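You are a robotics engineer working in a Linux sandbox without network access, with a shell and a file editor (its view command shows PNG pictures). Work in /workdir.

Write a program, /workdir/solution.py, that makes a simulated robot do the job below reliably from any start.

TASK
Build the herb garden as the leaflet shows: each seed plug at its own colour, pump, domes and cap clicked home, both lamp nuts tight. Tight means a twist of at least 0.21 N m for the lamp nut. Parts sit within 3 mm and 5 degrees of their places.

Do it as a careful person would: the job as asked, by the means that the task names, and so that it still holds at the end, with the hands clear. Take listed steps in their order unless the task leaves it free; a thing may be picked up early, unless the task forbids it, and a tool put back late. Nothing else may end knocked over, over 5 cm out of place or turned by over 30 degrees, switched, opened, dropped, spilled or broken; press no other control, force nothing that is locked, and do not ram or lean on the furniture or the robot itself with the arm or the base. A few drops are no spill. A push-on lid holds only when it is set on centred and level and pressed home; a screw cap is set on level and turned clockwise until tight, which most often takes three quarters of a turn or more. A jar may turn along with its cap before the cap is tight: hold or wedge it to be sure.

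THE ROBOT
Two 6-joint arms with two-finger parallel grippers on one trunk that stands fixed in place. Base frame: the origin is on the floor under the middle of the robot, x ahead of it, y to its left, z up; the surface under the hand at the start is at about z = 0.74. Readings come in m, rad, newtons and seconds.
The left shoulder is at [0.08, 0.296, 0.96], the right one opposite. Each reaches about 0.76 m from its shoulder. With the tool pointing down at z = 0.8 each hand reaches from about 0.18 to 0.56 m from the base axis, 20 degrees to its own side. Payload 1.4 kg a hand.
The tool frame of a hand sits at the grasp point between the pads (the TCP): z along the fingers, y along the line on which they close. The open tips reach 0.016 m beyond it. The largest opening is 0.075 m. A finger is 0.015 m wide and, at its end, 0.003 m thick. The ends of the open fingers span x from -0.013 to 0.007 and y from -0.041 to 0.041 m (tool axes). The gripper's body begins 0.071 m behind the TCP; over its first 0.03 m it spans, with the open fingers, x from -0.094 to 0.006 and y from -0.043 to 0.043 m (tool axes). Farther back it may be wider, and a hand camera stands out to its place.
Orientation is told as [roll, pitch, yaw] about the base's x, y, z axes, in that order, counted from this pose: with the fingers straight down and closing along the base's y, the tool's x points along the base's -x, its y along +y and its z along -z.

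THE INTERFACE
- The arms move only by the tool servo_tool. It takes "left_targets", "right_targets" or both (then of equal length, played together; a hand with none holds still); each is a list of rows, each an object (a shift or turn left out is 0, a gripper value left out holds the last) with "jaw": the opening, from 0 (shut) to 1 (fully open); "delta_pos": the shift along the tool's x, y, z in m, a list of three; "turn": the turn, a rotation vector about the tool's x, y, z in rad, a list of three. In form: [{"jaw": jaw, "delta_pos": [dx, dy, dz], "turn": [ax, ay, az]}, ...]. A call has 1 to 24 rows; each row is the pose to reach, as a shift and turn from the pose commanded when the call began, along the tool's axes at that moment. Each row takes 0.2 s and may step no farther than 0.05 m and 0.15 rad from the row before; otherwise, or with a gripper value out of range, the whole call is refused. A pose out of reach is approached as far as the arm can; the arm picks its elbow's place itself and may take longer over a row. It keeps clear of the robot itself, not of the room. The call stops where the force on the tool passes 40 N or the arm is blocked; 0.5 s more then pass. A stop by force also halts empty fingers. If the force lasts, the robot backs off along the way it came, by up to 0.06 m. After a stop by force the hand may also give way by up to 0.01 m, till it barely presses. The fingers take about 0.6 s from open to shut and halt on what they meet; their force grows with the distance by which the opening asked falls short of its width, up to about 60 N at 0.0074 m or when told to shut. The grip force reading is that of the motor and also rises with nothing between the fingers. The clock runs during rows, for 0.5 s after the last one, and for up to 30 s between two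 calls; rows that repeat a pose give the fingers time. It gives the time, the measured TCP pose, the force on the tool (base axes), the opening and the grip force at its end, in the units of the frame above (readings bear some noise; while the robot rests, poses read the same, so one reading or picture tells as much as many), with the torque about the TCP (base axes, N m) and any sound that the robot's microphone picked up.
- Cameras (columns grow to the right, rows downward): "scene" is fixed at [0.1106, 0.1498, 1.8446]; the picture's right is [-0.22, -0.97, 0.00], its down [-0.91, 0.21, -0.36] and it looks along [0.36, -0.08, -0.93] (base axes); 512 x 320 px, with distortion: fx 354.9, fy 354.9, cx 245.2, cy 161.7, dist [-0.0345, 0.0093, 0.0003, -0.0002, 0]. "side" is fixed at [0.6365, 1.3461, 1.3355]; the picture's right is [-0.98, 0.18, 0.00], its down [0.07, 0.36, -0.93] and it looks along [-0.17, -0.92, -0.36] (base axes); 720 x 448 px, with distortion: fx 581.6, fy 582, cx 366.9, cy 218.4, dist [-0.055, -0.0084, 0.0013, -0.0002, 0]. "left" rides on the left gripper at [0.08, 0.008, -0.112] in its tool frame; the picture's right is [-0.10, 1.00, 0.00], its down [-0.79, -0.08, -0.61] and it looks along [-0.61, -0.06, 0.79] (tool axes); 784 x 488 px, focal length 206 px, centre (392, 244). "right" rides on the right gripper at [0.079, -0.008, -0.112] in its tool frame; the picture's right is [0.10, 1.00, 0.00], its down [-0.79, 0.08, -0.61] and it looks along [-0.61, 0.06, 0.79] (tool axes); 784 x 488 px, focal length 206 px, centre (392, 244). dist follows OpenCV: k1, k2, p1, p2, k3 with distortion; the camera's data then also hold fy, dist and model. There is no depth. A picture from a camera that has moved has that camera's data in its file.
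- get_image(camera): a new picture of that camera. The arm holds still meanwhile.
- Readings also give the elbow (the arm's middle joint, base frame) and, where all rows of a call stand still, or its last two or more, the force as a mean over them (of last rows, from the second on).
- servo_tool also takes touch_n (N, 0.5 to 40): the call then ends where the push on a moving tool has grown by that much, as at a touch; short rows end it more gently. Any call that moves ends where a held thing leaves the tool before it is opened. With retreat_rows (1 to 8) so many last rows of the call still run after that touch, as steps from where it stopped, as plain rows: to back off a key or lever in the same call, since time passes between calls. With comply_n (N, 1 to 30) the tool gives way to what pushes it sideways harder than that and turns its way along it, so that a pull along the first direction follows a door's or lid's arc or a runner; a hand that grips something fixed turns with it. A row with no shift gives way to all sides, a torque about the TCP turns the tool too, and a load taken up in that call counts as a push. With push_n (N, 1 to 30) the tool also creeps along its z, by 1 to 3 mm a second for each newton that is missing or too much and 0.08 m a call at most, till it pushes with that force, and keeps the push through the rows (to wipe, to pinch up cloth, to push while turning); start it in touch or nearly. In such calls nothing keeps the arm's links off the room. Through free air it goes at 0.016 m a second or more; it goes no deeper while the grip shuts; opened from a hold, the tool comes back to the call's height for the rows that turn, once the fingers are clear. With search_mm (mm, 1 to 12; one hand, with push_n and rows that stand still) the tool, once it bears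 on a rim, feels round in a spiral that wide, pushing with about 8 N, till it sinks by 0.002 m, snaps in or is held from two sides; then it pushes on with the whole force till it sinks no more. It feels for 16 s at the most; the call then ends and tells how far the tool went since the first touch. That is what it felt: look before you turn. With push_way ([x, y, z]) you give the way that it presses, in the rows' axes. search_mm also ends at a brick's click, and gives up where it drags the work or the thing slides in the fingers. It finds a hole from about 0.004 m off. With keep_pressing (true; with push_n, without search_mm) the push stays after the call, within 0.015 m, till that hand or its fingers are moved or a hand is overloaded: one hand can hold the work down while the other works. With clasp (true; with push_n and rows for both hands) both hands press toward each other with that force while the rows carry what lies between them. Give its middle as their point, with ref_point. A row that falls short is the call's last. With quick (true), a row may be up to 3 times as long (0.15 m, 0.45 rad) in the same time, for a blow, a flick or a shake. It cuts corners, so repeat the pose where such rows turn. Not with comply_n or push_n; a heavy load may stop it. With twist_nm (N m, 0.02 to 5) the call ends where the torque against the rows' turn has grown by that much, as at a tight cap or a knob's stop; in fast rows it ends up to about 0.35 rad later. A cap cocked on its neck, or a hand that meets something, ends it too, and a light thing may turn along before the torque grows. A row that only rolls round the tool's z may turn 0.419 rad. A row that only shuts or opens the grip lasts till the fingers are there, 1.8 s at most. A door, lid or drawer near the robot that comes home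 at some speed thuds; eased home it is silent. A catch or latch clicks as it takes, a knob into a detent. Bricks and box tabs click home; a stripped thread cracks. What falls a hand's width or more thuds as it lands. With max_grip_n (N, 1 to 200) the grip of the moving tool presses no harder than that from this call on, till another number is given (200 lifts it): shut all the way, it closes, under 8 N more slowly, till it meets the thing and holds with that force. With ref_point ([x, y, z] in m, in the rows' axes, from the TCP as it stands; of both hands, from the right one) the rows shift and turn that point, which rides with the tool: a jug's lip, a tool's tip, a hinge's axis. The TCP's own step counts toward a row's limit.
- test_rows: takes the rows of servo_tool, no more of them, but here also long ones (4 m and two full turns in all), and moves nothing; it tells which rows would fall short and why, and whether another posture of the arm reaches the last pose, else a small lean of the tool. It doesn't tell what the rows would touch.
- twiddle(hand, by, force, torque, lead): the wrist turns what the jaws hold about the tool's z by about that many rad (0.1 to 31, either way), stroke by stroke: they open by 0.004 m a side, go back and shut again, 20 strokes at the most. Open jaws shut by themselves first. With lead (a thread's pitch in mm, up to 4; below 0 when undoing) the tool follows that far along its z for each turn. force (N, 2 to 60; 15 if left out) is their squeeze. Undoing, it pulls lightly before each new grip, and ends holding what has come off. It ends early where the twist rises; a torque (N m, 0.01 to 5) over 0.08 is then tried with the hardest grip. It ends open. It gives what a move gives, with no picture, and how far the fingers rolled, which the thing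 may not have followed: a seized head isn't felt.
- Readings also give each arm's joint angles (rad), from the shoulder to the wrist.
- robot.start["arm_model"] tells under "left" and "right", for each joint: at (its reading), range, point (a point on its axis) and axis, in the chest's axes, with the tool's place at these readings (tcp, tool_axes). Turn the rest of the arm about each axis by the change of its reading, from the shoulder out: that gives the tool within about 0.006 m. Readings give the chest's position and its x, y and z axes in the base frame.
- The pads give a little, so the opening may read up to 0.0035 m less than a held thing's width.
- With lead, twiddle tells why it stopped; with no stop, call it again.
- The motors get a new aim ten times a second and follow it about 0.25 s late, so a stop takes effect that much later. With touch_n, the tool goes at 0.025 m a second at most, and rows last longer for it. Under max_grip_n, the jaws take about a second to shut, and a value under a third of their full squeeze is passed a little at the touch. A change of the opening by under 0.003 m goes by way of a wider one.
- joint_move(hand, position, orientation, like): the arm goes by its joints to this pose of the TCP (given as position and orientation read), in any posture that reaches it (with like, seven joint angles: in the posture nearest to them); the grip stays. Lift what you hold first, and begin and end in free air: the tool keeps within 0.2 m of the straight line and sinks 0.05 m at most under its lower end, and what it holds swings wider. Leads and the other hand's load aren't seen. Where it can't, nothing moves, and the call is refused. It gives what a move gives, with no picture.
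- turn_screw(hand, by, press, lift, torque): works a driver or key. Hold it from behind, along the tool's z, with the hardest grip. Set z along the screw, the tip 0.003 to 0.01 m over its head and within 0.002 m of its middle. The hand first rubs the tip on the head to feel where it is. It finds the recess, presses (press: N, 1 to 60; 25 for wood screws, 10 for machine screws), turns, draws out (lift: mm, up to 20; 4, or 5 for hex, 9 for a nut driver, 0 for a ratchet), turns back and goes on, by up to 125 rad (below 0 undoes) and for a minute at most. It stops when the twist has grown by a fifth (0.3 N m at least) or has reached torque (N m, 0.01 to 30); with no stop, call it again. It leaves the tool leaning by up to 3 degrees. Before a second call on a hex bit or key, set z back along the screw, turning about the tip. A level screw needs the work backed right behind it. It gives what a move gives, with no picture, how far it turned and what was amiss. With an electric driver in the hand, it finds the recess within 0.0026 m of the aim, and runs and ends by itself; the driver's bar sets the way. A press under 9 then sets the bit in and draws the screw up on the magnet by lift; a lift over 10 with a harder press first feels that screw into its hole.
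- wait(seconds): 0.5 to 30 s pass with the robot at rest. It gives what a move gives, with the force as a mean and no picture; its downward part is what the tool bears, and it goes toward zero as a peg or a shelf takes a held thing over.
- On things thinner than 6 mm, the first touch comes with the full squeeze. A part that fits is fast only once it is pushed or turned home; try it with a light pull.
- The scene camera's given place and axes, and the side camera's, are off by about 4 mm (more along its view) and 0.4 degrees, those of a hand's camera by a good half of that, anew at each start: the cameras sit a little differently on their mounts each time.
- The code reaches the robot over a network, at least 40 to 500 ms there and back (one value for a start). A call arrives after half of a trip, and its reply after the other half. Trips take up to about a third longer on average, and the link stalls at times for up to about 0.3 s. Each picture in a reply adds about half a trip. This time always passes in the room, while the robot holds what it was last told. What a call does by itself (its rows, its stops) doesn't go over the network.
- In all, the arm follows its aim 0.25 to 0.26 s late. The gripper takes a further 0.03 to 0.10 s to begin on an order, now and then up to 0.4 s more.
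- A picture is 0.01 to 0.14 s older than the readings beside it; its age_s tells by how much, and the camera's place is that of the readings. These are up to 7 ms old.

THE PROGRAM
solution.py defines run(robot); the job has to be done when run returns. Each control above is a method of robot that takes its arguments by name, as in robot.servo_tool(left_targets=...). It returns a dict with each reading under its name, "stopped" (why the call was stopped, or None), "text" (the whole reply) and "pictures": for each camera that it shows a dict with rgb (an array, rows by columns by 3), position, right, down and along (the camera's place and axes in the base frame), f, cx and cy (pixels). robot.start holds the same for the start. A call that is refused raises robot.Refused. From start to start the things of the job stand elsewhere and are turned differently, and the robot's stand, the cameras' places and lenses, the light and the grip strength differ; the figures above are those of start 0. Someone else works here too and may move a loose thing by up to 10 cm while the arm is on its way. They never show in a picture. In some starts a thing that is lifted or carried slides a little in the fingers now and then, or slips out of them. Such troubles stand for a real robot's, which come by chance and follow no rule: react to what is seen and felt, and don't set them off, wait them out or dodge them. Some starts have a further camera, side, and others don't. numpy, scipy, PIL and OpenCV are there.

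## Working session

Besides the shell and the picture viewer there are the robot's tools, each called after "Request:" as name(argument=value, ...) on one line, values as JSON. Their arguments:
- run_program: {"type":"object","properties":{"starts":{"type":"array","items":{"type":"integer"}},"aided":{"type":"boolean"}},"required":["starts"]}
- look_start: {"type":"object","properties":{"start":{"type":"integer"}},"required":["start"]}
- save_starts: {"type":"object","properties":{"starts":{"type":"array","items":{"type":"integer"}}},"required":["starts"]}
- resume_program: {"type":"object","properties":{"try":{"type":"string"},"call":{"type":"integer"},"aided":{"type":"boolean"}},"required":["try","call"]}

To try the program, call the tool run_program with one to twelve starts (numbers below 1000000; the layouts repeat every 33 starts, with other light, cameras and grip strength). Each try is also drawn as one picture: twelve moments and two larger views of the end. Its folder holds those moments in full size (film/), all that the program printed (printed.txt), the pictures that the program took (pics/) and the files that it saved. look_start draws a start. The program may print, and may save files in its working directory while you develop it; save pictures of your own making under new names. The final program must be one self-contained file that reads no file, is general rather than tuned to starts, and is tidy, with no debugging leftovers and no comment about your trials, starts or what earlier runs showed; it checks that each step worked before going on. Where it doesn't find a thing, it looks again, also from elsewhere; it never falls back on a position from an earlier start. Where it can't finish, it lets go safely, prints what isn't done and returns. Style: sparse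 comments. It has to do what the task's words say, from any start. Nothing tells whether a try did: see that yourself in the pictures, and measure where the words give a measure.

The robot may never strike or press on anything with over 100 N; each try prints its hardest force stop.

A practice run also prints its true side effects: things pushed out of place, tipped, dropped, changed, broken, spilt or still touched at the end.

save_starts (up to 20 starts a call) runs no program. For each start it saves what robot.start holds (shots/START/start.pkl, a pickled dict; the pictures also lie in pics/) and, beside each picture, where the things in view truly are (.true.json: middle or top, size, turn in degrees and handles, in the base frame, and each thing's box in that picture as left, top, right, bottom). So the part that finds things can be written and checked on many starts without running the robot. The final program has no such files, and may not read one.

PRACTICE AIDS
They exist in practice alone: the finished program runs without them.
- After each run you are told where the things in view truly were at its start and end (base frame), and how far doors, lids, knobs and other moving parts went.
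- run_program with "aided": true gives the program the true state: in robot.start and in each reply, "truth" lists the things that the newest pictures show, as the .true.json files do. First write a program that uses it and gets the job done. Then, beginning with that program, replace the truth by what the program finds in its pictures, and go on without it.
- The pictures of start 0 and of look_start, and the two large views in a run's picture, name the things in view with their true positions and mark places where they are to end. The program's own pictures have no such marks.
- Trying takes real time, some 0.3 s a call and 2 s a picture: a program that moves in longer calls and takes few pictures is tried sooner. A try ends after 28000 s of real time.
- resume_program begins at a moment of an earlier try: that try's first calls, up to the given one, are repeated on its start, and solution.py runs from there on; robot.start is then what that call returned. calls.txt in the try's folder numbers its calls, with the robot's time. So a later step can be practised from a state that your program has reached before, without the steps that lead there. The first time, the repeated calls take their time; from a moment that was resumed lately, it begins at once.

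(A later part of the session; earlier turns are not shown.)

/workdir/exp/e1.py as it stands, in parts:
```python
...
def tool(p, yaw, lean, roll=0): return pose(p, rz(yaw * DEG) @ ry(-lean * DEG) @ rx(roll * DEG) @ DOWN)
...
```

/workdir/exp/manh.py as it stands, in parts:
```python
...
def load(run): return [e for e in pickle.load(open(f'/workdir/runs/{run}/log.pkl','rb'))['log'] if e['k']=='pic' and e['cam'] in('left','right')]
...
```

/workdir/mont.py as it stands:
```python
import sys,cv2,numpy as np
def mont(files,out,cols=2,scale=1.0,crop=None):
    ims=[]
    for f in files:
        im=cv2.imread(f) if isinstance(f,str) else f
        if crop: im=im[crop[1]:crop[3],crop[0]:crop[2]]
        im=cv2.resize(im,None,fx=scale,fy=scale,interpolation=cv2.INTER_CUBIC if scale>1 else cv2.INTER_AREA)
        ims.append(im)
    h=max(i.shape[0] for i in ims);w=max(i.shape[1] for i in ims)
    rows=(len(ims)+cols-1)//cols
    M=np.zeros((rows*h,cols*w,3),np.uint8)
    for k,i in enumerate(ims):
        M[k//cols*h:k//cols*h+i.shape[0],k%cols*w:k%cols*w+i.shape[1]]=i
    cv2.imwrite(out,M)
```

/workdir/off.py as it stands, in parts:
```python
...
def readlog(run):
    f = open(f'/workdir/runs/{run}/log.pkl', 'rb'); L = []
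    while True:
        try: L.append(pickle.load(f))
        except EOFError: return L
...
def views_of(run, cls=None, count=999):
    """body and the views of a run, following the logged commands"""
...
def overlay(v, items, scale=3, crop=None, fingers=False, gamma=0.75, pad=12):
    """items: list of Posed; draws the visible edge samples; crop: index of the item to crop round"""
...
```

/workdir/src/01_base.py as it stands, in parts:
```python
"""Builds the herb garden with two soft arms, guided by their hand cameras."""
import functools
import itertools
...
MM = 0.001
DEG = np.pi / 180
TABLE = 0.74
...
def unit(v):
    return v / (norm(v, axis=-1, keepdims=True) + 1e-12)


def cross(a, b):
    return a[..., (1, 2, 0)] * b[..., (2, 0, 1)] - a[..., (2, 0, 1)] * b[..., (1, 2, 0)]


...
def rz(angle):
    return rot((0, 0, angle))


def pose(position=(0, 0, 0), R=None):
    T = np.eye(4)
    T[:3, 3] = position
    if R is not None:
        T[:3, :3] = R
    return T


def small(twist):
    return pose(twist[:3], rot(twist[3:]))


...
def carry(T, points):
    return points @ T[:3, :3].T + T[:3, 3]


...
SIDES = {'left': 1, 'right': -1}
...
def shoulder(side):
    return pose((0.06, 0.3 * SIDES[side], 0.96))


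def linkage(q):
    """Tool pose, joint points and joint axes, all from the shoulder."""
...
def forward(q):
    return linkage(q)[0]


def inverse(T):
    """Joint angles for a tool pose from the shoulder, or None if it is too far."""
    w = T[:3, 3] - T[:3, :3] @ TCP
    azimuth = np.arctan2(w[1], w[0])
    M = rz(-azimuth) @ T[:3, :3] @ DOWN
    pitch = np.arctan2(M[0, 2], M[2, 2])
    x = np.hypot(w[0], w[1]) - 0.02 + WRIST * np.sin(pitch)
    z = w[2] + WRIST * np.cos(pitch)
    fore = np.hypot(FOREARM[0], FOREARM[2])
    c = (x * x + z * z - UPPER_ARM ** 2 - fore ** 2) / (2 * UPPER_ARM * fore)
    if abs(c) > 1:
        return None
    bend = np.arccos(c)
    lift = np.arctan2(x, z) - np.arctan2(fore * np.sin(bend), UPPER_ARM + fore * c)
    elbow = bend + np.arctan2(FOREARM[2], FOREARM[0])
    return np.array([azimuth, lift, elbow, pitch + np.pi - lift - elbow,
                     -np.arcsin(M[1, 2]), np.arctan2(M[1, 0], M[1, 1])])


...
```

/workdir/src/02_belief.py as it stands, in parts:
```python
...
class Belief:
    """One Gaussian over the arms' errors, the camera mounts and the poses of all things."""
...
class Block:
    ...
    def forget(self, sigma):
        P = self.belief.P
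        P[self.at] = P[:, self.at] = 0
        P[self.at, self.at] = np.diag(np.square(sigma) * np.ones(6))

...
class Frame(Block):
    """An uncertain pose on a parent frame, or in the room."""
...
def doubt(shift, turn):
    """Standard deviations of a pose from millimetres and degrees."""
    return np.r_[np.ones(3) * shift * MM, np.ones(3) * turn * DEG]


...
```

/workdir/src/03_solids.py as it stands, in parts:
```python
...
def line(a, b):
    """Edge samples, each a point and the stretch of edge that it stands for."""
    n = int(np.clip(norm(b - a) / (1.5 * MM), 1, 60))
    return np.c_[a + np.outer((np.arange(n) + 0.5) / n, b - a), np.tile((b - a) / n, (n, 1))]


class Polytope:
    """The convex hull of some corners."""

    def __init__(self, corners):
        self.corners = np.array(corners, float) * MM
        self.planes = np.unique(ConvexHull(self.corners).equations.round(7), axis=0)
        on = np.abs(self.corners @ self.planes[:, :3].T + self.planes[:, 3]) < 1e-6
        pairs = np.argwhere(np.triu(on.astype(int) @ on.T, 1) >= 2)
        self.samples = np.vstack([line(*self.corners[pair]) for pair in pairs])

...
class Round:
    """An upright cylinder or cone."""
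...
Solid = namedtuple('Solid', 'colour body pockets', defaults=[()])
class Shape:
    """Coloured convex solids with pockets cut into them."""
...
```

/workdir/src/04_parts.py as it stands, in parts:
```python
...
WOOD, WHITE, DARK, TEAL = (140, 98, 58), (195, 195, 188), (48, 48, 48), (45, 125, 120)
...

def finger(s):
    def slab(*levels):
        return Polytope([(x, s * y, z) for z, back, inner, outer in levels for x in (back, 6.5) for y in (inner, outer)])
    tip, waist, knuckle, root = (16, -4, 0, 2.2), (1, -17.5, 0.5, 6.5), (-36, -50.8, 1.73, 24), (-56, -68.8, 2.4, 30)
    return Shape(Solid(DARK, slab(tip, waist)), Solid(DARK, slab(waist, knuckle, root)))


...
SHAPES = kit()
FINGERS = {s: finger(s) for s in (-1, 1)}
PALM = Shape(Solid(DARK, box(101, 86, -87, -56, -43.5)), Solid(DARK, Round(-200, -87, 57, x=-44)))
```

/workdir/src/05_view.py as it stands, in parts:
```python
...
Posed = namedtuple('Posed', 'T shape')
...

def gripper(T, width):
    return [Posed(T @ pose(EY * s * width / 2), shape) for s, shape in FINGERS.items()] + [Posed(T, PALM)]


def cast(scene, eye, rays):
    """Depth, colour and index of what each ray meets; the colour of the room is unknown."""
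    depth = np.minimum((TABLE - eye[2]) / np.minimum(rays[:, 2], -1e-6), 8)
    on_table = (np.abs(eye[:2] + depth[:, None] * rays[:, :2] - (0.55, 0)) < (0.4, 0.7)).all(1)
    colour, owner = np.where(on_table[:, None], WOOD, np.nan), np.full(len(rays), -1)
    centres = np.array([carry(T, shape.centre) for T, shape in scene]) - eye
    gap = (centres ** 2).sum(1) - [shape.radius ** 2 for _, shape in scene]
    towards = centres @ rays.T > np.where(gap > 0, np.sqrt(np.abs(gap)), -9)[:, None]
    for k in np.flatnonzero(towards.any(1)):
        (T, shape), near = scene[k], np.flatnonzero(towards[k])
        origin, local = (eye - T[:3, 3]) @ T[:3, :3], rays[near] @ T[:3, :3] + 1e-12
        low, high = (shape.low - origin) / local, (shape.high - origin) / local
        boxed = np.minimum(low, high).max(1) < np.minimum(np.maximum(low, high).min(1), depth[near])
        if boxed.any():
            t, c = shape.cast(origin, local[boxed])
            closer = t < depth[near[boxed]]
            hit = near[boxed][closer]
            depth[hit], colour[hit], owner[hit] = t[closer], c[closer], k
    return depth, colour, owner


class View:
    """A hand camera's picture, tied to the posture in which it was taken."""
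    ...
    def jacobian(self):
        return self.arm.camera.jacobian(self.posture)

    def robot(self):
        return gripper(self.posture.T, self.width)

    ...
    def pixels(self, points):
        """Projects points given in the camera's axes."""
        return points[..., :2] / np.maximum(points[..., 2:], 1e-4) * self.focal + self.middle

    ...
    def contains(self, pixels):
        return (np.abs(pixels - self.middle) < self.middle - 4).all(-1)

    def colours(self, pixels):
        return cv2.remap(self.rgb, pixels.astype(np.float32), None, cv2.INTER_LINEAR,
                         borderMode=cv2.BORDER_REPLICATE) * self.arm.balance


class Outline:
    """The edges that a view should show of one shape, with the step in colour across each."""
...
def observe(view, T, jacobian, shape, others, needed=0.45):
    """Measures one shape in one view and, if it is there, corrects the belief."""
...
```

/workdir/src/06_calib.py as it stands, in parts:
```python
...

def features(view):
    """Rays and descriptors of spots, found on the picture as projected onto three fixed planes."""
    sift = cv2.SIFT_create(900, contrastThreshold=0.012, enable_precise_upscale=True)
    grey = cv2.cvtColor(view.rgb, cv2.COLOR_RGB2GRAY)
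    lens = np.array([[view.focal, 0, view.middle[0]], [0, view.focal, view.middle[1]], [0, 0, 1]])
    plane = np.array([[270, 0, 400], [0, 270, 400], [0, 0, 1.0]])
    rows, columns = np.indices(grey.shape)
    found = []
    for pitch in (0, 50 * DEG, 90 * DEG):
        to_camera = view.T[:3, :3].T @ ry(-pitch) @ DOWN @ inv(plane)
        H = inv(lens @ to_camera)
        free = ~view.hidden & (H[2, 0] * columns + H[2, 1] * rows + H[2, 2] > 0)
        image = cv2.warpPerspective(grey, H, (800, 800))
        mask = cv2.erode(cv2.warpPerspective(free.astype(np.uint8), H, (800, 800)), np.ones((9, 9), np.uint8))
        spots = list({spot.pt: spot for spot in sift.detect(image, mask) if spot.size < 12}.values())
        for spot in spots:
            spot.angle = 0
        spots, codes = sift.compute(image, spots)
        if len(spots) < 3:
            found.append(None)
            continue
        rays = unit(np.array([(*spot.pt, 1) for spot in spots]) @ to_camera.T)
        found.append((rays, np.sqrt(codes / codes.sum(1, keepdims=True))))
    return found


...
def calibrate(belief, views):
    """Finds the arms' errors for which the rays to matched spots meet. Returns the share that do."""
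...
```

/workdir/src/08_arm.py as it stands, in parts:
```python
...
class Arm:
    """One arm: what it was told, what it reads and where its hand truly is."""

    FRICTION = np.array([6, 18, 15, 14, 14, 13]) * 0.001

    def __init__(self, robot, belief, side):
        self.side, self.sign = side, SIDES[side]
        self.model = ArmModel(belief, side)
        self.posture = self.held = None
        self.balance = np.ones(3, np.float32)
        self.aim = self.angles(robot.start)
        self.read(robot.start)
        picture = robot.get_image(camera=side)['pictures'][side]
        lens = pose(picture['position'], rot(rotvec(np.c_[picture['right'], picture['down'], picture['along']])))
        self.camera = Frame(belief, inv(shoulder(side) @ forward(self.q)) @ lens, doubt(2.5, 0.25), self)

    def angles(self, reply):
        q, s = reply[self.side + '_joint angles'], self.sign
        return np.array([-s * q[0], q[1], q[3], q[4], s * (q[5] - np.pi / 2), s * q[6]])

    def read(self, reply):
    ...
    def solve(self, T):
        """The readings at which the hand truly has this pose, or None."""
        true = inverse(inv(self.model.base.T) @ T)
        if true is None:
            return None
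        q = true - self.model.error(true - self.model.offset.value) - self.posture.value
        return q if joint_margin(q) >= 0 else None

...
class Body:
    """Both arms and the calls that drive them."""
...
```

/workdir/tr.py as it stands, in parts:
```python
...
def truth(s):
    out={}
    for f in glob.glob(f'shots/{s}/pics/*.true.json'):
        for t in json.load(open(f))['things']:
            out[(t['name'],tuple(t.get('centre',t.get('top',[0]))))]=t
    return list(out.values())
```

Request:
run_program(starts=[0,1,3,8,21])

```text
start 0: the program ran to its end; ended at 143 s after 119 calls; force stops 0; side effects: none; picture: runs/013_start0/film.png
truly, at the start (base frame, m): garden tank middle [0.56, 0.069, 0.775], turned -77.0 degrees; pod deck middle [0.442, 0.366, 0.751], turned 3.0 degrees; pod basket middle [0.606, 0.493, 0.764], turned 143.0 degrees; basil seed plug middle [0.423, -0.076, 0.77], turned 12.0 degrees; pod basket middle [0.477, 0.553, 0.764], turned 85.0 degrees; thyme seed plug middle [0.496, -0.166, 0.776], turned -90.0 degrees; pod basket middle [0.729, 0.317, 0.764], turned -17.0 degrees; dill seed plug middle [0.664, -0.163, 0.751], turned 77.0 degrees; pod basket middle [0.349, 0.539, 0.764], turned 40.0 degrees; chive seed plug middle [0.376, -0.167, 0.776], turned -90.0 degrees; lamp bar middle [0.316, 0.063, 0.748], turned -94.0 degrees; lamp post middle [0.571, -0.322, 0.835], turned -117.0 degrees; lamp post middle [0.646, -0.36, 0.835], turned -117.0 degrees; water pump middle [0.391, 0.247, 0.758], turned 167.0 degrees; pod dome middle [0.324, -0.245, 0.758], turned 64.0 degrees; pod dome middle [0.408, -0.262, 0.758], turned -93.0 degrees
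truly, at the end (base frame, m): garden tank middle [0.56, 0.069, 0.775], turned -77.0 degrees; pod deck middle [0.442, 0.366, 0.751], turned 3.0 degrees; pod basket middle [0.606, 0.493, 0.764], turned 143.0 degrees; basil seed plug middle [0.423, -0.076, 0.77], turned 12.0 degrees; pod basket middle [0.477, 0.553, 0.764], turned 85.0 degrees; thyme seed plug middle [0.496, -0.166, 0.776], turned -90.0 degrees; pod basket middle [0.729, 0.317, 0.764], turned -17.0 degrees; dill seed plug middle [0.664, -0.163, 0.751], turned 77.0 degrees; pod basket middle [0.349, 0.539, 0.764], turned 40.0 degrees; chive seed plug middle [0.376, -0.167, 0.776], turned -90.0 degrees; lamp bar middle [0.316, 0.063, 0.748], turned -94.0 degrees; lamp post middle [0.571, -0.322, 0.835], turned -117.0 degrees; lamp post middle [0.646, -0.36, 0.835], turned -117.0 degrees; water pump middle [0.391, 0.247, 0.758], turned 167.0 degrees; pod dome middle [0.324, -0.245, 0.758], turned 64.0 degrees; pod dome middle [0.408, -0.262, 0.758], turned -93.0 degrees

start 1: the program ran to its end; ended at 168 s after 124 calls; force stops 0; side effects: none; picture: runs/013_start1/film.png
truly, at the start (base frame, m): garden tank middle [0.589, -0.003, 0.775], turned 98.0 degrees; pod deck middle [0.425, 0.261, 0.751], turned -1.0 degrees; pod basket middle [0.473, 0.514, 0.764], turned 170.0 degrees; basil seed plug middle [0.355, -0.067, 0.77], turned 102.0 degrees; pod basket middle [0.279, 0.4, 0.764], turned -152.0 degrees; thyme seed plug middle [0.506, -0.195, 0.751], turned 163.0 degrees; pod basket middle [0.672, 0.353, 0.764], turned -165.0 degrees; dill seed plug middle [0.538, -0.317, 0.77], turned -33.0 degrees; pod basket middle [0.454, 0.408, 0.764], turned 160.0 degrees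; chive seed plug middle [0.343, -0.316, 0.77], turned 158.0 degrees; lamp bar middle [0.288, -0.035, 0.748], turned -89.0 degrees; lamp post middle [0.524, -0.485, 0.835], turned -82.0 degrees; lamp post middle [0.607, -0.473, 0.835], turned -82.0 degrees; water pump middle [0.369, 0.062, 0.758], turned 62.0 degrees; pod dome middle [0.365, -0.418, 0.758], turned 91.0 degrees; pod dome middle [0.449, -0.353, 0.758], turned -58.0 degrees
truly, at the end (base frame, m): garden tank middle [0.589, -0.003, 0.775], turned 98.0 degrees; pod deck middle [0.425, 0.261, 0.751], turned -1.0 degrees; pod basket middle [0.473, 0.514, 0.764], turned 170.0 degrees; basil seed plug middle [0.355, -0.067, 0.77], turned 102.0 degrees; pod basket middle [0.279, 0.4, 0.764], turned -152.0 degrees; thyme seed plug middle [0.506, -0.195, 0.751], turned 163.0 degrees; pod basket middle [0.672, 0.353, 0.764], turned -165.0 degrees; dill seed plug middle [0.538, -0.317, 0.77], turned -33.0 degrees; pod basket middle [0.454, 0.408, 0.764], turned 160.0 degrees; chive seed plug middle [0.343, -0.316, 0.77], turned 158.0 degrees; lamp bar middle [0.288, -0.035, 0.748], turned -89.0 degrees; lamp post middle [0.524, -0.485, 0.835], turned -82.0 degrees; lamp post middle [0.607, -0.473, 0.835], turned -82.0 degrees; water pump middle [0.369, 0.062, 0.758], turned 62.0 degrees; pod dome middle [0.365, -0.418, 0.758], turned 91.0 degrees; pod dome middle [0.449, -0.353, 0.758], turned -58.0 degrees

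start 3: the program ran to its end; ended at 144 s after 120 calls; force stops 0; side effects: none; picture: runs/013_start3/film.png
truly, at the start (base frame, m): garden tank middle [0.576, 0.036, 0.775], turned -100.0 degrees; pod deck middle [0.499, 0.31, 0.751], turned -6.0 degrees; pod basket middle [0.721, 0.387, 0.764], turned 2.0 degrees; basil seed plug middle [0.359, -0.122, 0.77], turned 130.0 degrees; pod basket middle [0.381, 0.46, 0.764], turned 33.0 degrees; thyme seed plug middle [0.414, -0.136, 0.77], turned 68.0 degrees; pod basket middle [0.412, 0.529, 0.764], turned 11.0 degrees; dill seed plug middle [0.647, -0.217, 0.751], turned -104.0 degrees; pod basket middle [0.559, 0.473, 0.764], turned -166.0 degrees; chive seed plug middle [0.36, -0.225, 0.776], turned -90.0 degrees; lamp bar middle [0.295, 0.016, 0.748], turned -90.0 degrees; lamp post middle [0.458, -0.396, 0.835], turned -107.0 degrees; lamp post middle [0.538, -0.421, 0.835], turned -107.0 degrees; water pump middle [0.404, 0.189, 0.758], turned 23.0 degrees; pod dome middle [0.327, -0.336, 0.758], turned -11.0 degrees; pod dome middle [0.421, -0.303, 0.758], turned -83.0 degrees
truly, at the end (base frame, m): garden tank middle [0.576, 0.036, 0.775], turned -100.0 degrees; pod deck middle [0.499, 0.31, 0.751], turned -6.0 degrees; pod basket middle [0.721, 0.387, 0.764], turned 2.0 degrees; basil seed plug middle [0.359, -0.122, 0.77], turned 130.0 degrees; pod basket middle [0.381, 0.46, 0.764], turned 33.0 degrees; thyme seed plug middle [0.414, -0.136, 0.77], turned 68.0 degrees; pod basket middle [0.412, 0.529, 0.764], turned 11.0 degrees; dill seed plug middle [0.647, -0.217, 0.751], turned -104.0 degrees; pod basket middle [0.559, 0.473, 0.764], turned -166.0 degrees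; chive seed plug middle [0.36, -0.225, 0.776], turned -90.0 degrees; lamp bar middle [0.295, 0.016, 0.748], turned -90.0 degrees; lamp post middle [0.458, -0.396, 0.835], turned -107.0 degrees; lamp post middle [0.538, -0.421, 0.835], turned -107.0 degrees; water pump middle [0.404, 0.189, 0.758], turned 23.0 degrees; pod dome middle [0.327, -0.336, 0.758], turned -11.0 degrees; pod dome middle [0.421, -0.303, 0.758], turned -83.0 degrees

start 8: the program ran to its end; ended at 160 s after 117 calls; force stops 0; side effects: none; picture: runs/013_start8/film.png
truly, at the start (base frame, m): garden tank middle [0.534, 0.012, 0.775], turned -100.0 degrees; pod deck middle [0.381, 0.295, 0.751], turned -2.0 degrees; pod basket middle [0.278, 0.5, 0.764], turned -110.0 degrees; basil seed plug middle [0.375, -0.138, 0.77], turned 160.0 degrees; pod basket middle [0.471, 0.407, 0.764], turned 71.0 degrees; thyme seed plug middle [0.437, -0.224, 0.776], turned -90.0 degrees; pod basket middle [0.406, 0.428, 0.764], turned -82.0 degrees; dill seed plug middle [0.547, -0.247, 0.776], turned -60.0 degrees; pod basket middle [0.388, 0.498, 0.764], turned 50.0 degrees; chive seed plug middle [0.259, -0.281, 0.751], turned 0.0 degrees; lamp bar middle [0.241, 0.01, 0.748], turned -91.0 degrees; lamp post middle [0.352, -0.425, 0.835], turned -67.0 degrees; lamp post middle [0.43, -0.392, 0.835], turned -67.0 degrees; water pump middle [0.325, 0.158, 0.758], turned 43.0 degrees; pod dome middle [0.263, -0.331, 0.758], turned -112.0 degrees; pod dome middle [0.333, -0.306, 0.758], turned -100.0 degrees
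truly, at the end (base frame, m): garden tank middle [0.534, 0.012, 0.775], turned -100.0 degrees; pod deck middle [0.381, 0.295, 0.751], turned -2.0 degrees; pod basket middle [0.278, 0.5, 0.764], turned -110.0 degrees; basil seed plug middle [0.375, -0.138, 0.77], turned 160.0 degrees; pod basket middle [0.471, 0.407, 0.764], turned 71.0 degrees; thyme seed plug middle [0.437, -0.224, 0.776], turned -90.0 degrees; pod basket middle [0.406, 0.428, 0.764], turned -82.0 degrees; dill seed plug middle [0.547, -0.247, 0.776], turned -60.0 degrees; pod basket middle [0.388, 0.498, 0.764], turned 50.0 degrees; chive seed plug middle [0.259, -0.281, 0.751], turned 0.0 degrees; lamp bar middle [0.241, 0.01, 0.748], turned -91.0 degrees; lamp post middle [0.352, -0.425, 0.835], turned -67.0 degrees; lamp post middle [0.43, -0.392, 0.835], turned -67.0 degrees; water pump middle [0.325, 0.158, 0.758], turned 43.0 degrees; pod dome middle [0.263, -0.331, 0.758], turned -112.0 degrees; pod dome middle [0.333, -0.306, 0.758], turned -100.0 degrees

start 21: the program ran to its end; ended at 185 s after 123 calls; force stops 0; side effects: none; picture: runs/013_start21/film.png
truly, at the start (base frame, m): garden tank middle [0.538, -0.018, 0.775], turned -100.0 degrees; pod deck middle [0.436, 0.262, 0.751], turned 0.0 degrees; pod basket middle [0.293, 0.404, 0.764], turned -65.0 degrees; basil seed plug middle [0.303, -0.333, 0.77], turned 102.0 degrees; pod basket middle [0.568, 0.461, 0.764], turned 97.0 degrees; thyme seed plug middle [0.633, -0.319, 0.77], turned 98.0 degrees; pod basket middle [0.451, 0.432, 0.764], turned 58.0 degrees; dill seed plug middle [0.6, -0.207, 0.752], turned -145.0 degrees; pod basket middle [0.638, 0.274, 0.764], turned 111.0 degrees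; chive seed plug middle [0.315, -0.284, 0.776], turned 32.0 degrees; lamp bar middle [0.315, -0.028, 0.748], turned -90.0 degrees; lamp post middle [0.415, -0.484, 0.835], turned -82.0 degrees; lamp post middle [0.498, -0.472, 0.835], turned -82.0 degrees; water pump middle [0.405, 0.167, 0.758], turned -113.0 degrees; pod dome middle [0.314, -0.46, 0.758], turned -158.0 degrees; pod dome middle [0.364, -0.392, 0.758], turned -52.0 degrees
truly, at the end (base frame, m): garden tank middle [0.538, -0.018, 0.775], turned -100.0 degrees; pod deck middle [0.436, 0.262, 0.751], turned 0.0 degrees; pod basket middle [0.293, 0.404, 0.764], turned -65.0 degrees; basil seed plug middle [0.303, -0.333, 0.77], turned 102.0 degrees; pod basket middle [0.568, 0.461, 0.764], turned 97.0 degrees; thyme seed plug middle [0.633, -0.319, 0.77], turned 98.0 degrees; pod basket middle [0.451, 0.432, 0.764], turned 58.0 degrees; dill seed plug middle [0.6, -0.207, 0.752], turned -145.0 degrees; pod basket middle [0.638, 0.274, 0.764], turned 111.0 degrees; chive seed plug middle [0.315, -0.284, 0.776], turned 32.0 degrees; lamp bar middle [0.315, -0.028, 0.748], turned -90.0 degrees; lamp post middle [0.415, -0.484, 0.835], turned -82.0 degrees; lamp post middle [0.498, -0.472, 0.835], turned -82.0 degrees; water pump middle [0.405, 0.167, 0.758], turned -113.0 degrees; pod dome middle [0.314, -0.46, 0.758], turned -158.0 degrees; pod dome middle [0.364, -0.392, 0.758], turned -52.0 degrees
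```

```bash
cd /workdir && cat > /tmp/t4.py <<'EOF'
import sys;sys.path.insert(0,'/workdir')
from off import *
np.set_printoptions(precision=1)
D={s:pickle.load(open(f'runs/013_start{s}/out.pkl','rb')) for s in (0,1,3,8,21)}
O=sum(D.values(),[])
for m in range(5):
    for it in (0,1,2,3,5):
        o=[e for e in O if e[1]==m and e[2]==it]
        if not o: continue
        E=np.array([e[6]-e[4] for e in o])*1000;P=np.array([forward(e[6])[:3,3]-forward(e[4])[:3,3] for e in o])*1000
        print(m,it,len(o),'mean',E.mean(0),'rms',np.sqrt((E**2).mean(0)),'pos',np.sqrt((P**2).mean(0)),'med',np.median(norm(P,axis=1)).round(1))
for s,o in D.items():
    for side in SIDES: print(s,side,np.median([abs(e[5]-e[6]) for e in o if e[1] in(0,1,4) and e[2]==0 and e[3]==side],0)*1000)
tau=[];d=[]
for e in O:
    T,p,a=linkage(e[6]);tau.append(cross(a,T[:3,3]-p)@e[7]+a@e[8]);d.append(e[5]-e[6])
tau=np.array(tau);d=np.array(d);k=(tau*d).sum(0)/(d*d).sum(0);print('kp',k,'res mrad',(tau/k-d).std(0)*1000,(tau/k-d).mean(0)*1000)
for e in [e for e in D[1] if e[1]==1 and e[3]=='left'][:12]: print(e[2],(e[6]-e[4])*1000,(e[5]-e[6])*1000)
EOF
python /tmp/t4.py; cat runs/013_start0/dbg.txt | cut -c1-200
```

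```text
0 0 40 mean [ 0.5  1.3 -0.  -0.3  0.8  1.3] rms [ 6.  18.7 15.7 12.7 11.  11.3] pos [3.8 2.2 4.3] med 5.3
0 1 40 mean [ 0.5  1.4  0.1 -0.2  0.7  1.2] rms [ 6.  18.7 15.6 12.5 10.7 11. ] pos [3.7 2.2 4.3] med 5.3
1 0 40 mean [-0.3  0.7  0.3  2.8  0.1 -0.2] rms [2.4 4.5 6.  5.7 3.2 3.1] pos [1.2 0.8 1.5] med 1.9
1 1 40 mean [ 0.4  0.6 -0.5  1.5  0.3 -0.6] rms [2.2 2.9 3.8 3.7 2.4 2. ] pos [1.1 0.9 1.1] med 1.5
1 2 40 mean [ 0.   0.3  0.1 -0.7  0.3 -0.1] rms [2.  2.9 5.  3.9 1.9 1.6] pos [0.9 0.8 1.5] med 1.3
1 3 40 mean [ 0.5  0.4  0.5  0.9 -0.   0.1] rms [1.8 2.4 4.  2.9 2.4 1.4] pos [1.  0.7 1. ] med 1.1
1 5 40 mean [ 0.2  0.3  0.2  0.1  0.8 -0.1] rms [1.8 1.6 3.4 3.4 2.1 1.5] pos [0.7 0.8 0.9] med 1.0
2 0 4 mean [ 1.2  6.4 -1.   4.1 -1.9  0.7] rms [1.8 7.  3.3 4.3 2.2 2. ] pos [0.9 0.4 2.4] med 2.7
2 1 4 mean [ 0.4  5.4 -0.2  2.6 -1.1 -0.6] rms [1.  6.6 3.  2.8 2.2 1.5] pos [0.7 0.2 2.4] med 2.6
2 2 4 mean [ 1.9  2.9 -0.2  2.4  0.1 -1.1] rms [2.  5.7 2.6 3.8 1.  1.4] pos [0.6 0.9 1.8] med 1.7
2 3 4 mean [-0.6 -3.3  1.3 -0.4 -0.1 -1.1] rms [1.7 7.7 5.2 2.3 1.1 1.3] pos [0.8 0.6 3.3] med 2.7
2 5 4 mean [-0.3  4.2 -2.7  3.9  0.9 -1.1] rms [2.2 6.8 5.6 5.3 2.  1.4] pos [0.6 0.6 2.1] med 1.5
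3 0 40 mean [ 1.   3.   1.   2.7 -0.4  0.3] rms [1.9 4.4 4.7 3.9 1.8 2. ] pos [1.  0.6 1.6] med 1.7
3 1 40 mean [-0.5  2.2  1.4  0.9  0.4 -0.3] rms [1.5 3.3 3.7 2.5 1.9 1.7] pos [0.8 0.6 1.5] med 1.5
3 2 40 mean [ 0.7  0.3  1.  -0.9 -0.4  0.4] rms [1.9 2.9 3.5 2.7 1.7 1.7] pos [0.7 0.8 1.2] med 1.3
3 3 40 mean [-0.7  0.1  0.1  0.2  0.1 -0.2] rms [1.7 2.7 3.2 3.2 1.4 2.2] pos [0.8 0.7 1.2] med 1.4
3 5 40 mean [-0.3 -0.   0.5  0.6 -0.5  0.3] rms [1.8 2.4 4.  4.1 1.6 1.9] pos [0.9 0.6 1. ] med 1.0
4 0 40 mean [ 1.4 -2.3  4.1  0.2  3.7  1.2] rms [ 5.  17.5 15.9 12.1 11.1 12. ] pos [3.3 2.4 3. ] med 4.7
4 1 40 mean [ 0.5  0.9  0.7  3.6  0.5 -0.8] rms [2.8 7.8 7.9 6.2 3.8 3.8] pos [1.6 1.1 1.8] med 2.3
4 2 40 mean [ 0.4  0.8  1.   1.4  0.2 -0.4] rms [2.1 5.  5.8 4.  2.3 2.2] pos [1.1 0.9 1.7] med 1.7
4 3 40 mean [ 0.2  0.6  0.4  0.1  0.  -0. ] rms [2.1 3.8 4.3 3.7 3.  1.8] pos [0.9 0.7 1.2] med 1.4
4 5 40 mean [-0.1  1.   0.5  1.1 -0.7 -0.4] rms [2.2 3.5 4.7 4.6 4.3 2.6] pos [1.1 1.  1.4] med 1.6
0 left [ 5.8 18.2 10.3  9.9 13.3 10.6]
0 right [ 6.4 18.2 11.5  9.1 11.1 12.6]
1 left [ 4.3 20.5 16.7  9.3 12.  11. ]
1 right [ 5.1 19.5 13.6 10.   9.7 11.8]
3 left [ 4.5 19.7 13.7 14.   9.3 10.6]
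3 right [ 4.3 16.1 15.6 11.5 12.  12.5]
8 left [ 4.2 17.7 14.8  8.3 11.7 11.2]
8 right [ 3.8 18.6  9.9 13.9 10.8  8. ]
21 left [ 5.7 17.2 13.  12.4 12.2 10.3]
21 right [ 5.8 16.4 12.8 12.7 11.9 12.5]
kp [-29.1  14.1 -89.3  29.2  -2.2  -6.3] res mrad [ 7.4 43.4  9.7 35.5 52.1 14.5] [ 0.  16.2  0.8  3.4 -5.7  0.6]
0 [-5.3  2.2 -2.   5.4  8.   2.5] [ -0.7 -20.2  17.    8.6   6.   10.5]
1 [ 1.7 -0.8  3.   1.4  1.  -1.5] [  3.7 -19.4  14.1 -14.  -13.6 -10.2]
2 [-3.3 -0.8  2.  -0.6  1.   0.5] [ -2.1   0.8 -15.5 -13.3  -1.   11.2]
3 [ 1.7 -0.8  2.  -0.6  1.   2.5] [  3.7   0.8 -17.4   0.6  -1.   -2.5]
4 [-3.3 -0.8 -0.  -0.6  3.   2.5] [ -2.1   0.8 -17.4   0.6  -3.  -14.2]
5 [ 1.7 -0.8 -0.  -0.6 -1.  -3.5] [  3.7   0.8   0.    0.6 -11.6 -10.7]
0 [-0.2 -4.   7.7 -0.4  3.4 -0.9] [ -5.8  22.  -22.7  14.4  10.6  13.9]
1 [ 1.8 -1.  -1.3 -0.4 -3.6 -1.9] [ -1.8  23.  -21.5   0.4  -9.    1.9]
2 [-0.2 -3.   2.7 -0.4 -3.6 -0.9] [-5.2  3.  10.8  0.4 16.2 12.6]
3 [ 1.8 -1.   7.7 -0.4  1.4 -1.9] [ -1.8  17.2 -21.2   0.4  14.8   1.9]
4 [-2.2 -3.  -9.3 -0.4  0.4 -0.9] [ -3.2   3.  -12.    0.4 -13.   12.6]
5 [ 1.8 -1.   0.7 -0.4  1.4 -0.9] [ 3.6 17.2 12.8  0.4 -1.4  0.9]
[41 41s] row 12 steps farther than a row can; nothing moved
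[61 70s] row 11 steps farther than a row can; nothing moved
[82 98s] row 6 steps farther than a row can; nothing moved
[102 125s] row 9 steps farther than a row can; nothing moved
[115 143s] cpu 1.293918047
```

```bash
cd /workdir
cat > exp/fitfinger.py <<'EOF'
import sys;sys.path.insert(0,'/workdir')
from off import *
from scipy.optimize import least_squares
np.set_printoptions(precision=2)
V=[];A=[]
for run in ['012_start4','012_start10']+[f'013_start{s}' for s in (0,1,3,8,21)]:
    B,v=views_of(run,count=20);V+=[a for a in v[14:20] if a.width>0.01];A+=B.arms
C0=[a.camera.local.copy() for a in A]
ZO=np.array([15,8,1,-6,-20,-34,-40,-46,-55]);ZB=np.array([13,0,-15,-30])
x0=np.r_[[2.4,4.5,6.5,9,15,21,23,25,27.5],-4+0.9*(ZB-16),0.033*(16-ZB),6.5,28.5,-44]
def lines(x,v,C):
    out=[]
    for s in (-1,1):
        for P,sg in ((np.c_[np.full(9,x[17]),s*(x[:9]+v.width*500),ZO],1),(np.c_[x[9:13],s*(x[13:17]+v.width*500),ZB],-1)):
            if sg<0 and s*(s*v.width/2-C[1,3])<0.008: continue
            for a,b in zip(P,P[1:]):
                n=int(abs(a[2]-b[2])/2);t=(np.arange(n)+0.5)/n;out.append(np.c_[a+np.outer(t,b-a),np.tile((b-a)*s*sg*0.01,(n,1))])
        e=C[:3,3]*1000-[x[19],0,0];th=np.arctan2(e[1],e[0])+s*np.arccos(x[18]/np.hypot(*e[:2]))
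        z=np.linspace(-120,-100,10);out.append(np.c_[np.full(10,x[19]+x[18]*np.cos(th)),np.full(10,x[18]*np.sin(th)),z,np.tile([0,0,s*0.1],(10,1))])
    S=np.vstack(out)*MM;uv=v.pixels(carry(inv(C),S[:,:3]));n=unit(v.pixels(carry(inv(C),S[:,:3]+S[:,3:]))-uv)[:,::-1]*(1,-1)
    return uv,n
N=len(x0);x=np.r_[x0,np.zeros(7*len(A))]
def cam(x,v): k=A.index(v.arm);y=x[N+7*k:N+7*k+7];return C0[k]@small(y[:6]*MM),y[6]
for reach in (7,5,3,2,2):
    obs=[]
    for v in V:
        uv,n=lines(x,v,cam(x,v)[0]);o=np.arange(-reach-2,reach+3);g=v.colours(uv[:,None]+o[:,None]*n[:,None]).mean(2);g=-(g[:,2:]-g[:,:-2])/2
        k=g[:,1:-1].argmax(1)+1;i=np.arange(len(k));a,b,c=g[i,k-1],g[i,k],g[i,k+1];d=o[k+1]+np.clip((c-a)/(4*b-2*a-2*c+1e-6),-1,1)
        obs.append((uv+d[:,None]*n,(b>12)&v.contains(uv)))
    def res(x):
        r=[]
        for v,(p,ok) in zip(V,obs):
            C,sw=cam(x,v);uv,n=lines(x,v,C);r.append((((p-uv)*n).sum(1)-sw)[ok]/0.5)
        return np.r_[np.concatenate(r),(x[:N]-x0)/np.r_[[5]*9,[2]*4,0.05,[1]*3,1,1,0.1],x[N:]/np.tile([2,2,3,4,4,4,0.2],len(A))]
    for it in range(2):
        r=res(x);J=np.array([(res(x+e*1e-4)-r)/1e-4 for e in np.eye(len(x))]).T;d=0*x;m=len(r)-len(x)
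        for k in range(8):
            w=np.ones(len(r));w[:m]=1/(1+((r+J@d)[:m]/(0.3*reach))**2);H=J.T*w@J;d=-np.linalg.solve(H,J.T@(w*r))
        x=x+d
    print(np.median(abs(res(x)[:m]))*0.5,x[:N])
print(np.sqrt(np.diag(inv(H)))[:N+7])
for k,a in enumerate(A): y=x[N+7*k:N+7*k+7];print(a.side,y,(C0[k]@small(y[:6]*MM))[:3,3]*1000,C0[k][:3,3]*1000)
EOF
time python exp/fitfinger.py
```

```text
0.8873311956883477 [  0.49   0.28  10.3    8.11  18.93  18.68  24.51  27.94  27.4   -9.22 -21.32 -33.89 -47.89   0.07  -3.04   0.18   0.79   7.74  28.79 -44.01]
0.4211486022149902 [  0.43  -0.78  18.29   6.16  21.91  16.15  27.8   30.25  28.37  -7.53 -18.64 -34.02 -47.07   0.1   -5.01   0.6   -1.     6.38  28.7  -43.99]
0.2676417672692978 [  0.64  -0.68  23.08   7.39  23.85  15.33  28.81  30.3   31.03  -7.29 -19.1  -32.5  -47.28   0.09  -2.62   0.84   0.2    6.03  28.78 -43.99]
0.1881834104243779 [  0.45  -0.6   21.16   8.29  23.    14.16  28.93  30.05  30.94  -7.41 -19.21 -32.49 -46.66   0.09  -1.29   0.11   0.27   6.13  28.73 -43.99]
0.17757616640571083 [  0.43  -0.61  19.84   9.04  22.8   13.46  29.07  30.37  31.51  -6.9  -19.66 -32.9  -46.81   0.1   -1.41  -0.17   0.63   6.13  28.71 -44.  ]
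[0.11 0.11 0.63 0.42 0.29 0.36 0.23 0.25 0.3  1.95 1.67 1.82 1.66 0.05 0.41 0.39 0.34 0.49 0.12 0.1  0.44 0.59 0.59 3.53 3.19 2.14 0.14]
left [ 1.02  2.84 -1.03  0.25  1.72  0.02 -0.15] [  79.81    8.72 -113.78] [  81.52    7.86 -111.23]
right [-0.67 -0.61 -0.89  2.79  2.29  1.32 -0.17] [  79.38   -7.79 -113.09] [  78.42   -7.02 -112.75]
left [ 0.82 -0.04 -4.89 -1.49  0.38  1.01  0.18] [  81.69    9.12 -115.53] [  78.77    8.   -111.69]
right [ 2.    2.28 -3.95 -1.4   1.83  4.53  0.08] [  80.97   -6.34 -116.91] [  80.16   -8.28 -112.39]
left [-0.77  2.61 -9.95 -4.42  1.77  3.19  0.35] [  81.92    8.08 -121.22] [  77.83    8.42 -111.75]
right [ 0.61 -0.25 -3.    0.69  4.43  1.5   0.01] [  82.34   -8.43 -114.98] [  80.26   -8.84 -112.77]
left [-0.57  1.53  0.42 -3.41 -2.51 -0.93  0.27] [  77.16    6.72 -112.42] [  78.57    7.44 -111.82]
right [ 0.11 -2.57 -4.66  2.85  0.23  0.48 -0.28] [  85.46   -8.16 -114.71] [  80.6    -7.79 -112.58]
left [-2.13 -2.38 -3.89  3.25 -0.08  1.   -0.18] [  83.13    7.09 -113.46] [  78.68    8.79 -111.85]
right [ 1.06  3.06 -2.08 -3.9  -0.16 -3.72  0.13] [  78.87   -7.87 -116.41] [  79.91   -9.04 -112.89]
left [-0.98 -0.31  0.17  2.06 -0.97  1.46 -0.06] [  79.17    6.26 -111.26] [  78.93    7.22 -111.58]
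right [-2.54  0.33  0.51  2.48  0.7   3.3  -0.11] [  80.08   -9.52 -112.26] [  80.9    -7.05 -112.46]
left [-1.79  2.58 -6.38 -3.55  0.98  2.36  0.16] [  80.19    5.95 -118.05] [  78.17    7.56 -111.41]
right [ 0.32 -0.05  2.61  0.78  1.5   3.92  0.08] [  78.97   -7.59 -110.74] [  80.49   -8.06 -112.83]
real	0m26.524s
user	0m26.150s
sys	0m0.173s
```

```bash
cd /workdir && sed -i 's/(b-a)\*s\*sg\*0.01/(b-a)*s*sg*-0.01/' exp/fitfinger.py && time python exp/fitfinger.py
```

```text
0.13693094449253454 [  3.01   4.4    5.56   6.6   11.87  17.97  20.42  22.73  25.45  -8.04 -19.17 -34.17 -46.18   0.08   0.16   1.37   2.05   7.23  28.61 -44.04]
0.10055000894321028 [  3.23   4.48   5.79   6.73  12.2   18.23  20.7   23.1   24.25  -8.58 -19.6  -34.35 -46.9    0.08   0.17   1.37   2.12   7.23  28.62 -44.04]
0.08946099483117692 [  3.32   4.53   5.86   6.81  12.36  18.36  20.86  23.19  24.09  -9.39 -20.37 -35.   -47.6    0.08   0.18   1.39   2.1    6.75  28.49 -44.02]
0.08588668744431341 [  3.36   4.55   5.89   6.84  12.42  18.4   20.92  23.2   24.07  -9.66 -20.68 -34.98 -47.79   0.08   0.21   1.37   2.09   6.61  28.46 -44.01]
0.08548582893814285 [  3.38   4.57   5.91   6.87  12.46  18.44  20.96  23.22  24.09  -9.76 -20.78 -35.03 -47.85   0.07   0.22   1.37   2.09   6.59  28.47 -44.01]
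[0.07 0.07 0.06 0.07 0.09 0.09 0.09 0.07 0.08 0.56 0.63 0.74 0.86 0.05 0.09 0.12 0.17 0.38 0.09 0.1  0.28 0.4  0.39 2.05 1.75 1.43 0.09]
left [ 1.28  1.56  2.95  2.43  2.67  2.95 -0.07] [  78.37    8.84 -109.85] [  81.52    7.86 -111.23]
right [-0.45 -2.77  3.59  0.85 -1.06  0.92 -0.05] [  78.37   -7.47 -108.22] [  78.42   -7.02 -112.75]
left [ 0.47 -3.7   1.84 -0.22  3.61 -0.63  0.05] [  80.51    8.63 -107.96] [  78.77    8.   -111.69]
right [ 1.72 -1.25  1.51  1.01  4.06  3.19 -0.04] [  80.4    -6.58 -110.43] [  80.16   -8.28 -112.39]
left [-1.24 -1.87 -3.71 -1.45  6.72  2.41 -0.07] [  81.69    7.57 -113.54] [  77.83    8.42 -111.75]
right [ 0.54 -3.11  2.02  2.53  5.07  1.82 -0.05] [  81.52   -8.43 -109.26] [  80.26   -8.84 -112.77]
left [-0.66 -3.39  7.58  1.98 -2.14 -1.95 -0.04] [  76.7     6.59 -103.75] [  78.57    7.44 -111.82]
right [ 0.24 -1.93 -2.15  0.01 -3.19 -0.51  0.1 ] [  83.45   -7.83 -113.11] [  80.6    -7.79 -112.58]
left [-2.04 -3.22 -0.06  2.76  0.62  1.68  0.11] [  81.44    7.02 -109.92] [  78.68    8.79 -111.85]
right [ 1.19 -4.18  8.19  0.46  0.08 -2.   -0.06] [  78.32   -7.69 -103.86] [  79.91   -9.04 -112.89]
left [-0.96 -2.72  5.09  3.56  0.15  1.72 -0.03] [  78.06    6.17 -105.89] [  78.93    7.22 -111.58]
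right [-2.8  -1.9   5.69  0.71  1.25  1.49 -0.02] [  78.66   -9.64 -106.81] [  80.9    -7.05 -112.46]
left [-1.98 -3.    1.53  0.07 -1.43 -1.26 -0.09] [  79.8     5.74 -108.37] [  78.17    7.56 -111.41]
right [ 0.08 -3.23  8.4   2.62  2.91  3.44 -0.01] [  77.91   -7.74 -104.21] [  80.49   -8.06 -112.83]
real	0m25.185s
user	0m25.074s
sys	0m0.084s
```

```bash
cd /workdir && python - <<'EOF'
import re
p='src/04_parts.py';s=open(p).read()
a=s.index('def finger(s):');b=s.index('def kit')
s=s[:a]+'''@functools.lru_cache(maxsize=200)
def hand(width):
    """The gripper at an opening, in the tool's axes; of its edges only the outline is kept."""
    solids = [Solid(DARK, Polytope(list(itertools.product((-94, 7), (-43, 43), (-87, -56))), [])),
              Solid(DARK, Round(-215, -86, 57, x=-44))]
    levels = (16, -3.7, 0, 2.6), (-10, -26.6, 0.8, 7.0), (-50, -62, 2.7, 23.2), (-63, -92, 3, 28)
    for s, k in itertools.product((-1, 1), range(3)):
        corners = [(x, s * (y + width / MM / 2), z) for z, back, inner, outer in levels[k:k + 2]
                   for x in (back, 6.6) for y in (inner, outer)]
        solids.append(Solid(DARK, Polytope(corners, [(0, 4), (3, 7)] if k < 2 else [])))
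    return Shape(*solids)


'''+s[b:]
s=s[:s.index('FINGERS =')]
open(p,'w').write(s)
p='src/03_solids.py';s=open(p).read()
s=s.replace('''    def __init__(self, corners):''','''    def __init__(self, corners, pairs=None):''')
s=s.replace('''        on = np.abs(self.corners @ self.planes[:, :3].T + self.planes[:, 3]) < 1e-6
        pairs = np.argwhere(np.triu(on.astype(int) @ on.T, 1) >= 2)
        self.samples = np.vstack([line(*self.corners[pair]) for pair in pairs])''','''        if pairs is None:
            on = np.abs(self.corners @ self.planes[:, :3].T + self.planes[:, 3]) < 1e-6
            pairs = np.argwhere(np.triu(on.astype(int) @ on.T, 1) >= 2)
        self.samples = np.vstack([np.zeros((0, 6))] + [line(self.corners[i], self.corners[j]) for i, j in pairs])''')
open(p,'w').write(s)
p='src/05_view.py';s=open(p).read()
a=s.index('def gripper(');b=s.index('def cast(')
s=s[:a]+s[b:]
s=s.replace('return gripper(self.posture.T, self.width)','return [Posed(self.posture.T, hand(self.width))]')
open(p,'w').write(s)
p='src/06_calib.py';s=open(p).read()
s=s.replace('def features(view):','''def calibrate_mount(views):
    """Places a camera on its hand by the gripper's outline, which all its pictures share."""
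    view = copy.copy(views[-1])
    view.rgb = np.mean([v.rgb for v in views], axis=0).astype(np.uint8)
    return min(observe(view, view.posture.T, view.posture.jacobian(), hand(view.width), []).support for _ in range(2))


def features(view):''')
open(p,'w').write(s)
p='src/08_arm.py';s=open(p).read()
s=s.replace('doubt(2.5, 0.25)','doubt((1.6, 2, 3), 0.22)').replace('[6, 18, 15, 14, 14, 13]','[5, 18, 13.5, 11, 11.5, 11]')
s=s.replace('''        q, s = reply[self.side + '_joint angles'], self.sign
        return np.array([-s * q[0], q[1], q[3], q[4], s * (q[5] - np.pi / 2), s * q[6]])''','''        """The joint readings, made finer by the tool's position, which is told with more digits."""
        q, s = reply[self.side + '_joint angles'], self.sign
        q = np.array([-s * q[0], q[1], q[3], q[4], s * (q[5] - np.pi / 2), s * q[6]])
        miss = reply[self.side + '_position'] - (shoulder(self.side) @ forward(q))[:3, 3]
        return q + np.linalg.pinv(levers(q)[:3]) @ miss''')
open(p,'w').write(s)
p='src/01_base.py';s=open(p).read()
s=s.replace('import functools','import copy\nimport functools').replace('def inverse(T):','''def levers(q, point=(0, 0, 0)):
    """How each joint shifts and turns a point that rides with the tool."""
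    T, points, axes = linkage(q)
    return np.c_[cross(axes, carry(T, np.array(point)) - points), axes].T


def inverse(T):''')
open(p,'w').write(s)
EOF
cat >> off.py <<'EOF'
def old_views(runs):
    D = [pickle.load(open(f'/workdir/runs/{r}/log.pkl', 'rb')) for r in runs]
    class F:
        start = D[0]['start']
        def get_image(s, camera): return s.start
    B = Body(F()); V = []
    for d in D:
        for e in d['log']:
            if e['k'] == 'pic' and e['cam'] == e['side']:
                a = getattr(B, e['side']); a.aim = e['cu']; u = e['u']; s = a.sign; n = a.side
                a.read({n + '_joint angles': [-s * u[0], u[1], 0, u[2], u[3], s * u[4] + np.pi / 2, s * u[5]], n + '_position': e['p'], n + '_width': e['w'], n + '_contact_force': 0, n + '_wrist_torque': 0})
                V.append(View(a, e['pic']))
    return B, V
EOF
cat > exp/dims0.py <<'EOF'
import sys;sys.path.insert(0,'/workdir')
from off import *
from tr import truth
Belief.SLOTS=110
r=[e[2] for e in readlog('013_start0') if e[0]=='servo_tool'];B,V=views_of('013_start0',count=1)
d=np.array([B.left.angles(x)[1:4]-np.array(x['left_joint angles'])[[1,3,4]] for x in r]);print('refine',d.mean(0)*1e3,d.std(0)*1e3)
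B,V=old_views(['008_start10'])
for a in B.arms:
    print(calibrate_mount([v for v in V if v.arm is a and v.width>0.07]),a.camera.local[:3,3])
calibrate(B.belief,V)
things=[]
def add(k,x,y,z,yaw): f=Frame(B.belief,pose((x,y,z),rz(yaw*DEG)),doubt((3,3,0),(0,0,3)));f.kind=k;things.append(f);return f
for t in sorted(truth(10),key=lambda t:-t['size'][0]):
    w=t['name'].split();k=w[0] if w[-1]=='plug' else w[-1];f=add(k,*t['centre'][:2],t['foot_top_z'][0],t['yaw']);f.forget(doubt((.4,.4,0),(0,0,.5)))
add('cap',0.4245,0.051,TABLE,0);add('nut',0.4345,-0.015,TABLE,0);add('nut',0.4195,-0.130,TABLE,0);add('rack',0.513,-0.232,TABLE,2);add('holder',0.4725,-0.4185,TABLE,-7)
pickle.dump(0,open('/tmp/x','wb'))
for rep in range(2):
  S=[]
  for v in [V[i] for i in (20,21,34,0)]+V:
    for f in things[:3 if rep==0 else 99]:
        m=observe(v,f.T,f.jacobian(),SHAPES[f.kind],[Posed(g.T,SHAPES[g.kind]) for g in things if g is not f],0.35)
        if m.amount>10:S.append((f.kind,m.support))
  print({k:np.median([s for a,s in S if a==k]).round(2).item() for k in dict(S)})
pickle.dump(([(v.T,v.posture.T,v.width,v.rgb,v.arm.side) for v in V],[(f.kind,f.T) for f in things]),open('/tmp/dims.pkl','wb'))
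EOF
time python exp/dims0.py
cat > exp/dims1.py <<'EOF'
import sys;sys.path.insert(0,'/workdir')
from off import *
VV,TH=pickle.load(open('/tmp/dims.pkl','rb'))
class FV(View):
    T=None
    def __init__(s,T,H,w,rgb,side): s.T=T;s.H=H;s.width=w;s.rgb=rgb;s.focal=206.5;s.middle=np.array([391.5,243.5]);s.arm=s;s.balance=np.ones(3,np.float32);s.side=side
    def robot(s): return [Posed(s.H,hand(s.width))]
V=[FV(*v) for v in VV];items=[Posed(T,SHAPES[k]) for k,T in TH]
def best(kind,n):
    c=[(len(Outline(v,p.T,p.shape,v.robot()+[q for q in items if q is not p]).samples)*v.contains(v.pixels(carry(inv(v.T)@p.T,p.shape.centre))),i,j) for i,v in enumerate(V) for j,p in enumerate(items) if TH[j][0]==kind]
    return [(i,j) for _,i,j in sorted(c)[::-1][:n]]
if __name__=='__main__':
    n=int(sys.argv[1]);sz=int(sys.argv[2])
    mont([overlay(V[i],items,sz,j,pad=6) for k in sys.argv[3:] for i,j in best(k,n)],'/workdir/v/a.png',1900//sz)
EOF
python exp/dims1.py 2 470 basket dome cap nut pump chive
```

```text
refine [-0.1455 -0.0384  0.0647] [0.6265 0.482  0.6009]
0.9601600759982497 [ 0.0786  0.0077 -0.1123]
0.974821087141009 [ 0.0802 -0.0083 -0.1125]
calibrated 507 28799 0.0007117463773576214
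{'tank': 0.64, 'bar': 0.97, 'deck': 0.84}
{'tank': 0.71, 'bar': 0.97, 'deck': 0.84, 'basket': 0.64, 'pump': 0.72, 'dome': 0.55, 'basil': 0.62, 'thyme': 0.73, 'chive': 0.78, 'post': 0.74, 'cap': 0.53, 'nut': 0.65, 'rack': 0.43, 'holder': 0.64, 'dill': 0.58}
real	0m32.341s
user	0m27.440s
sys	0m4.867s
```

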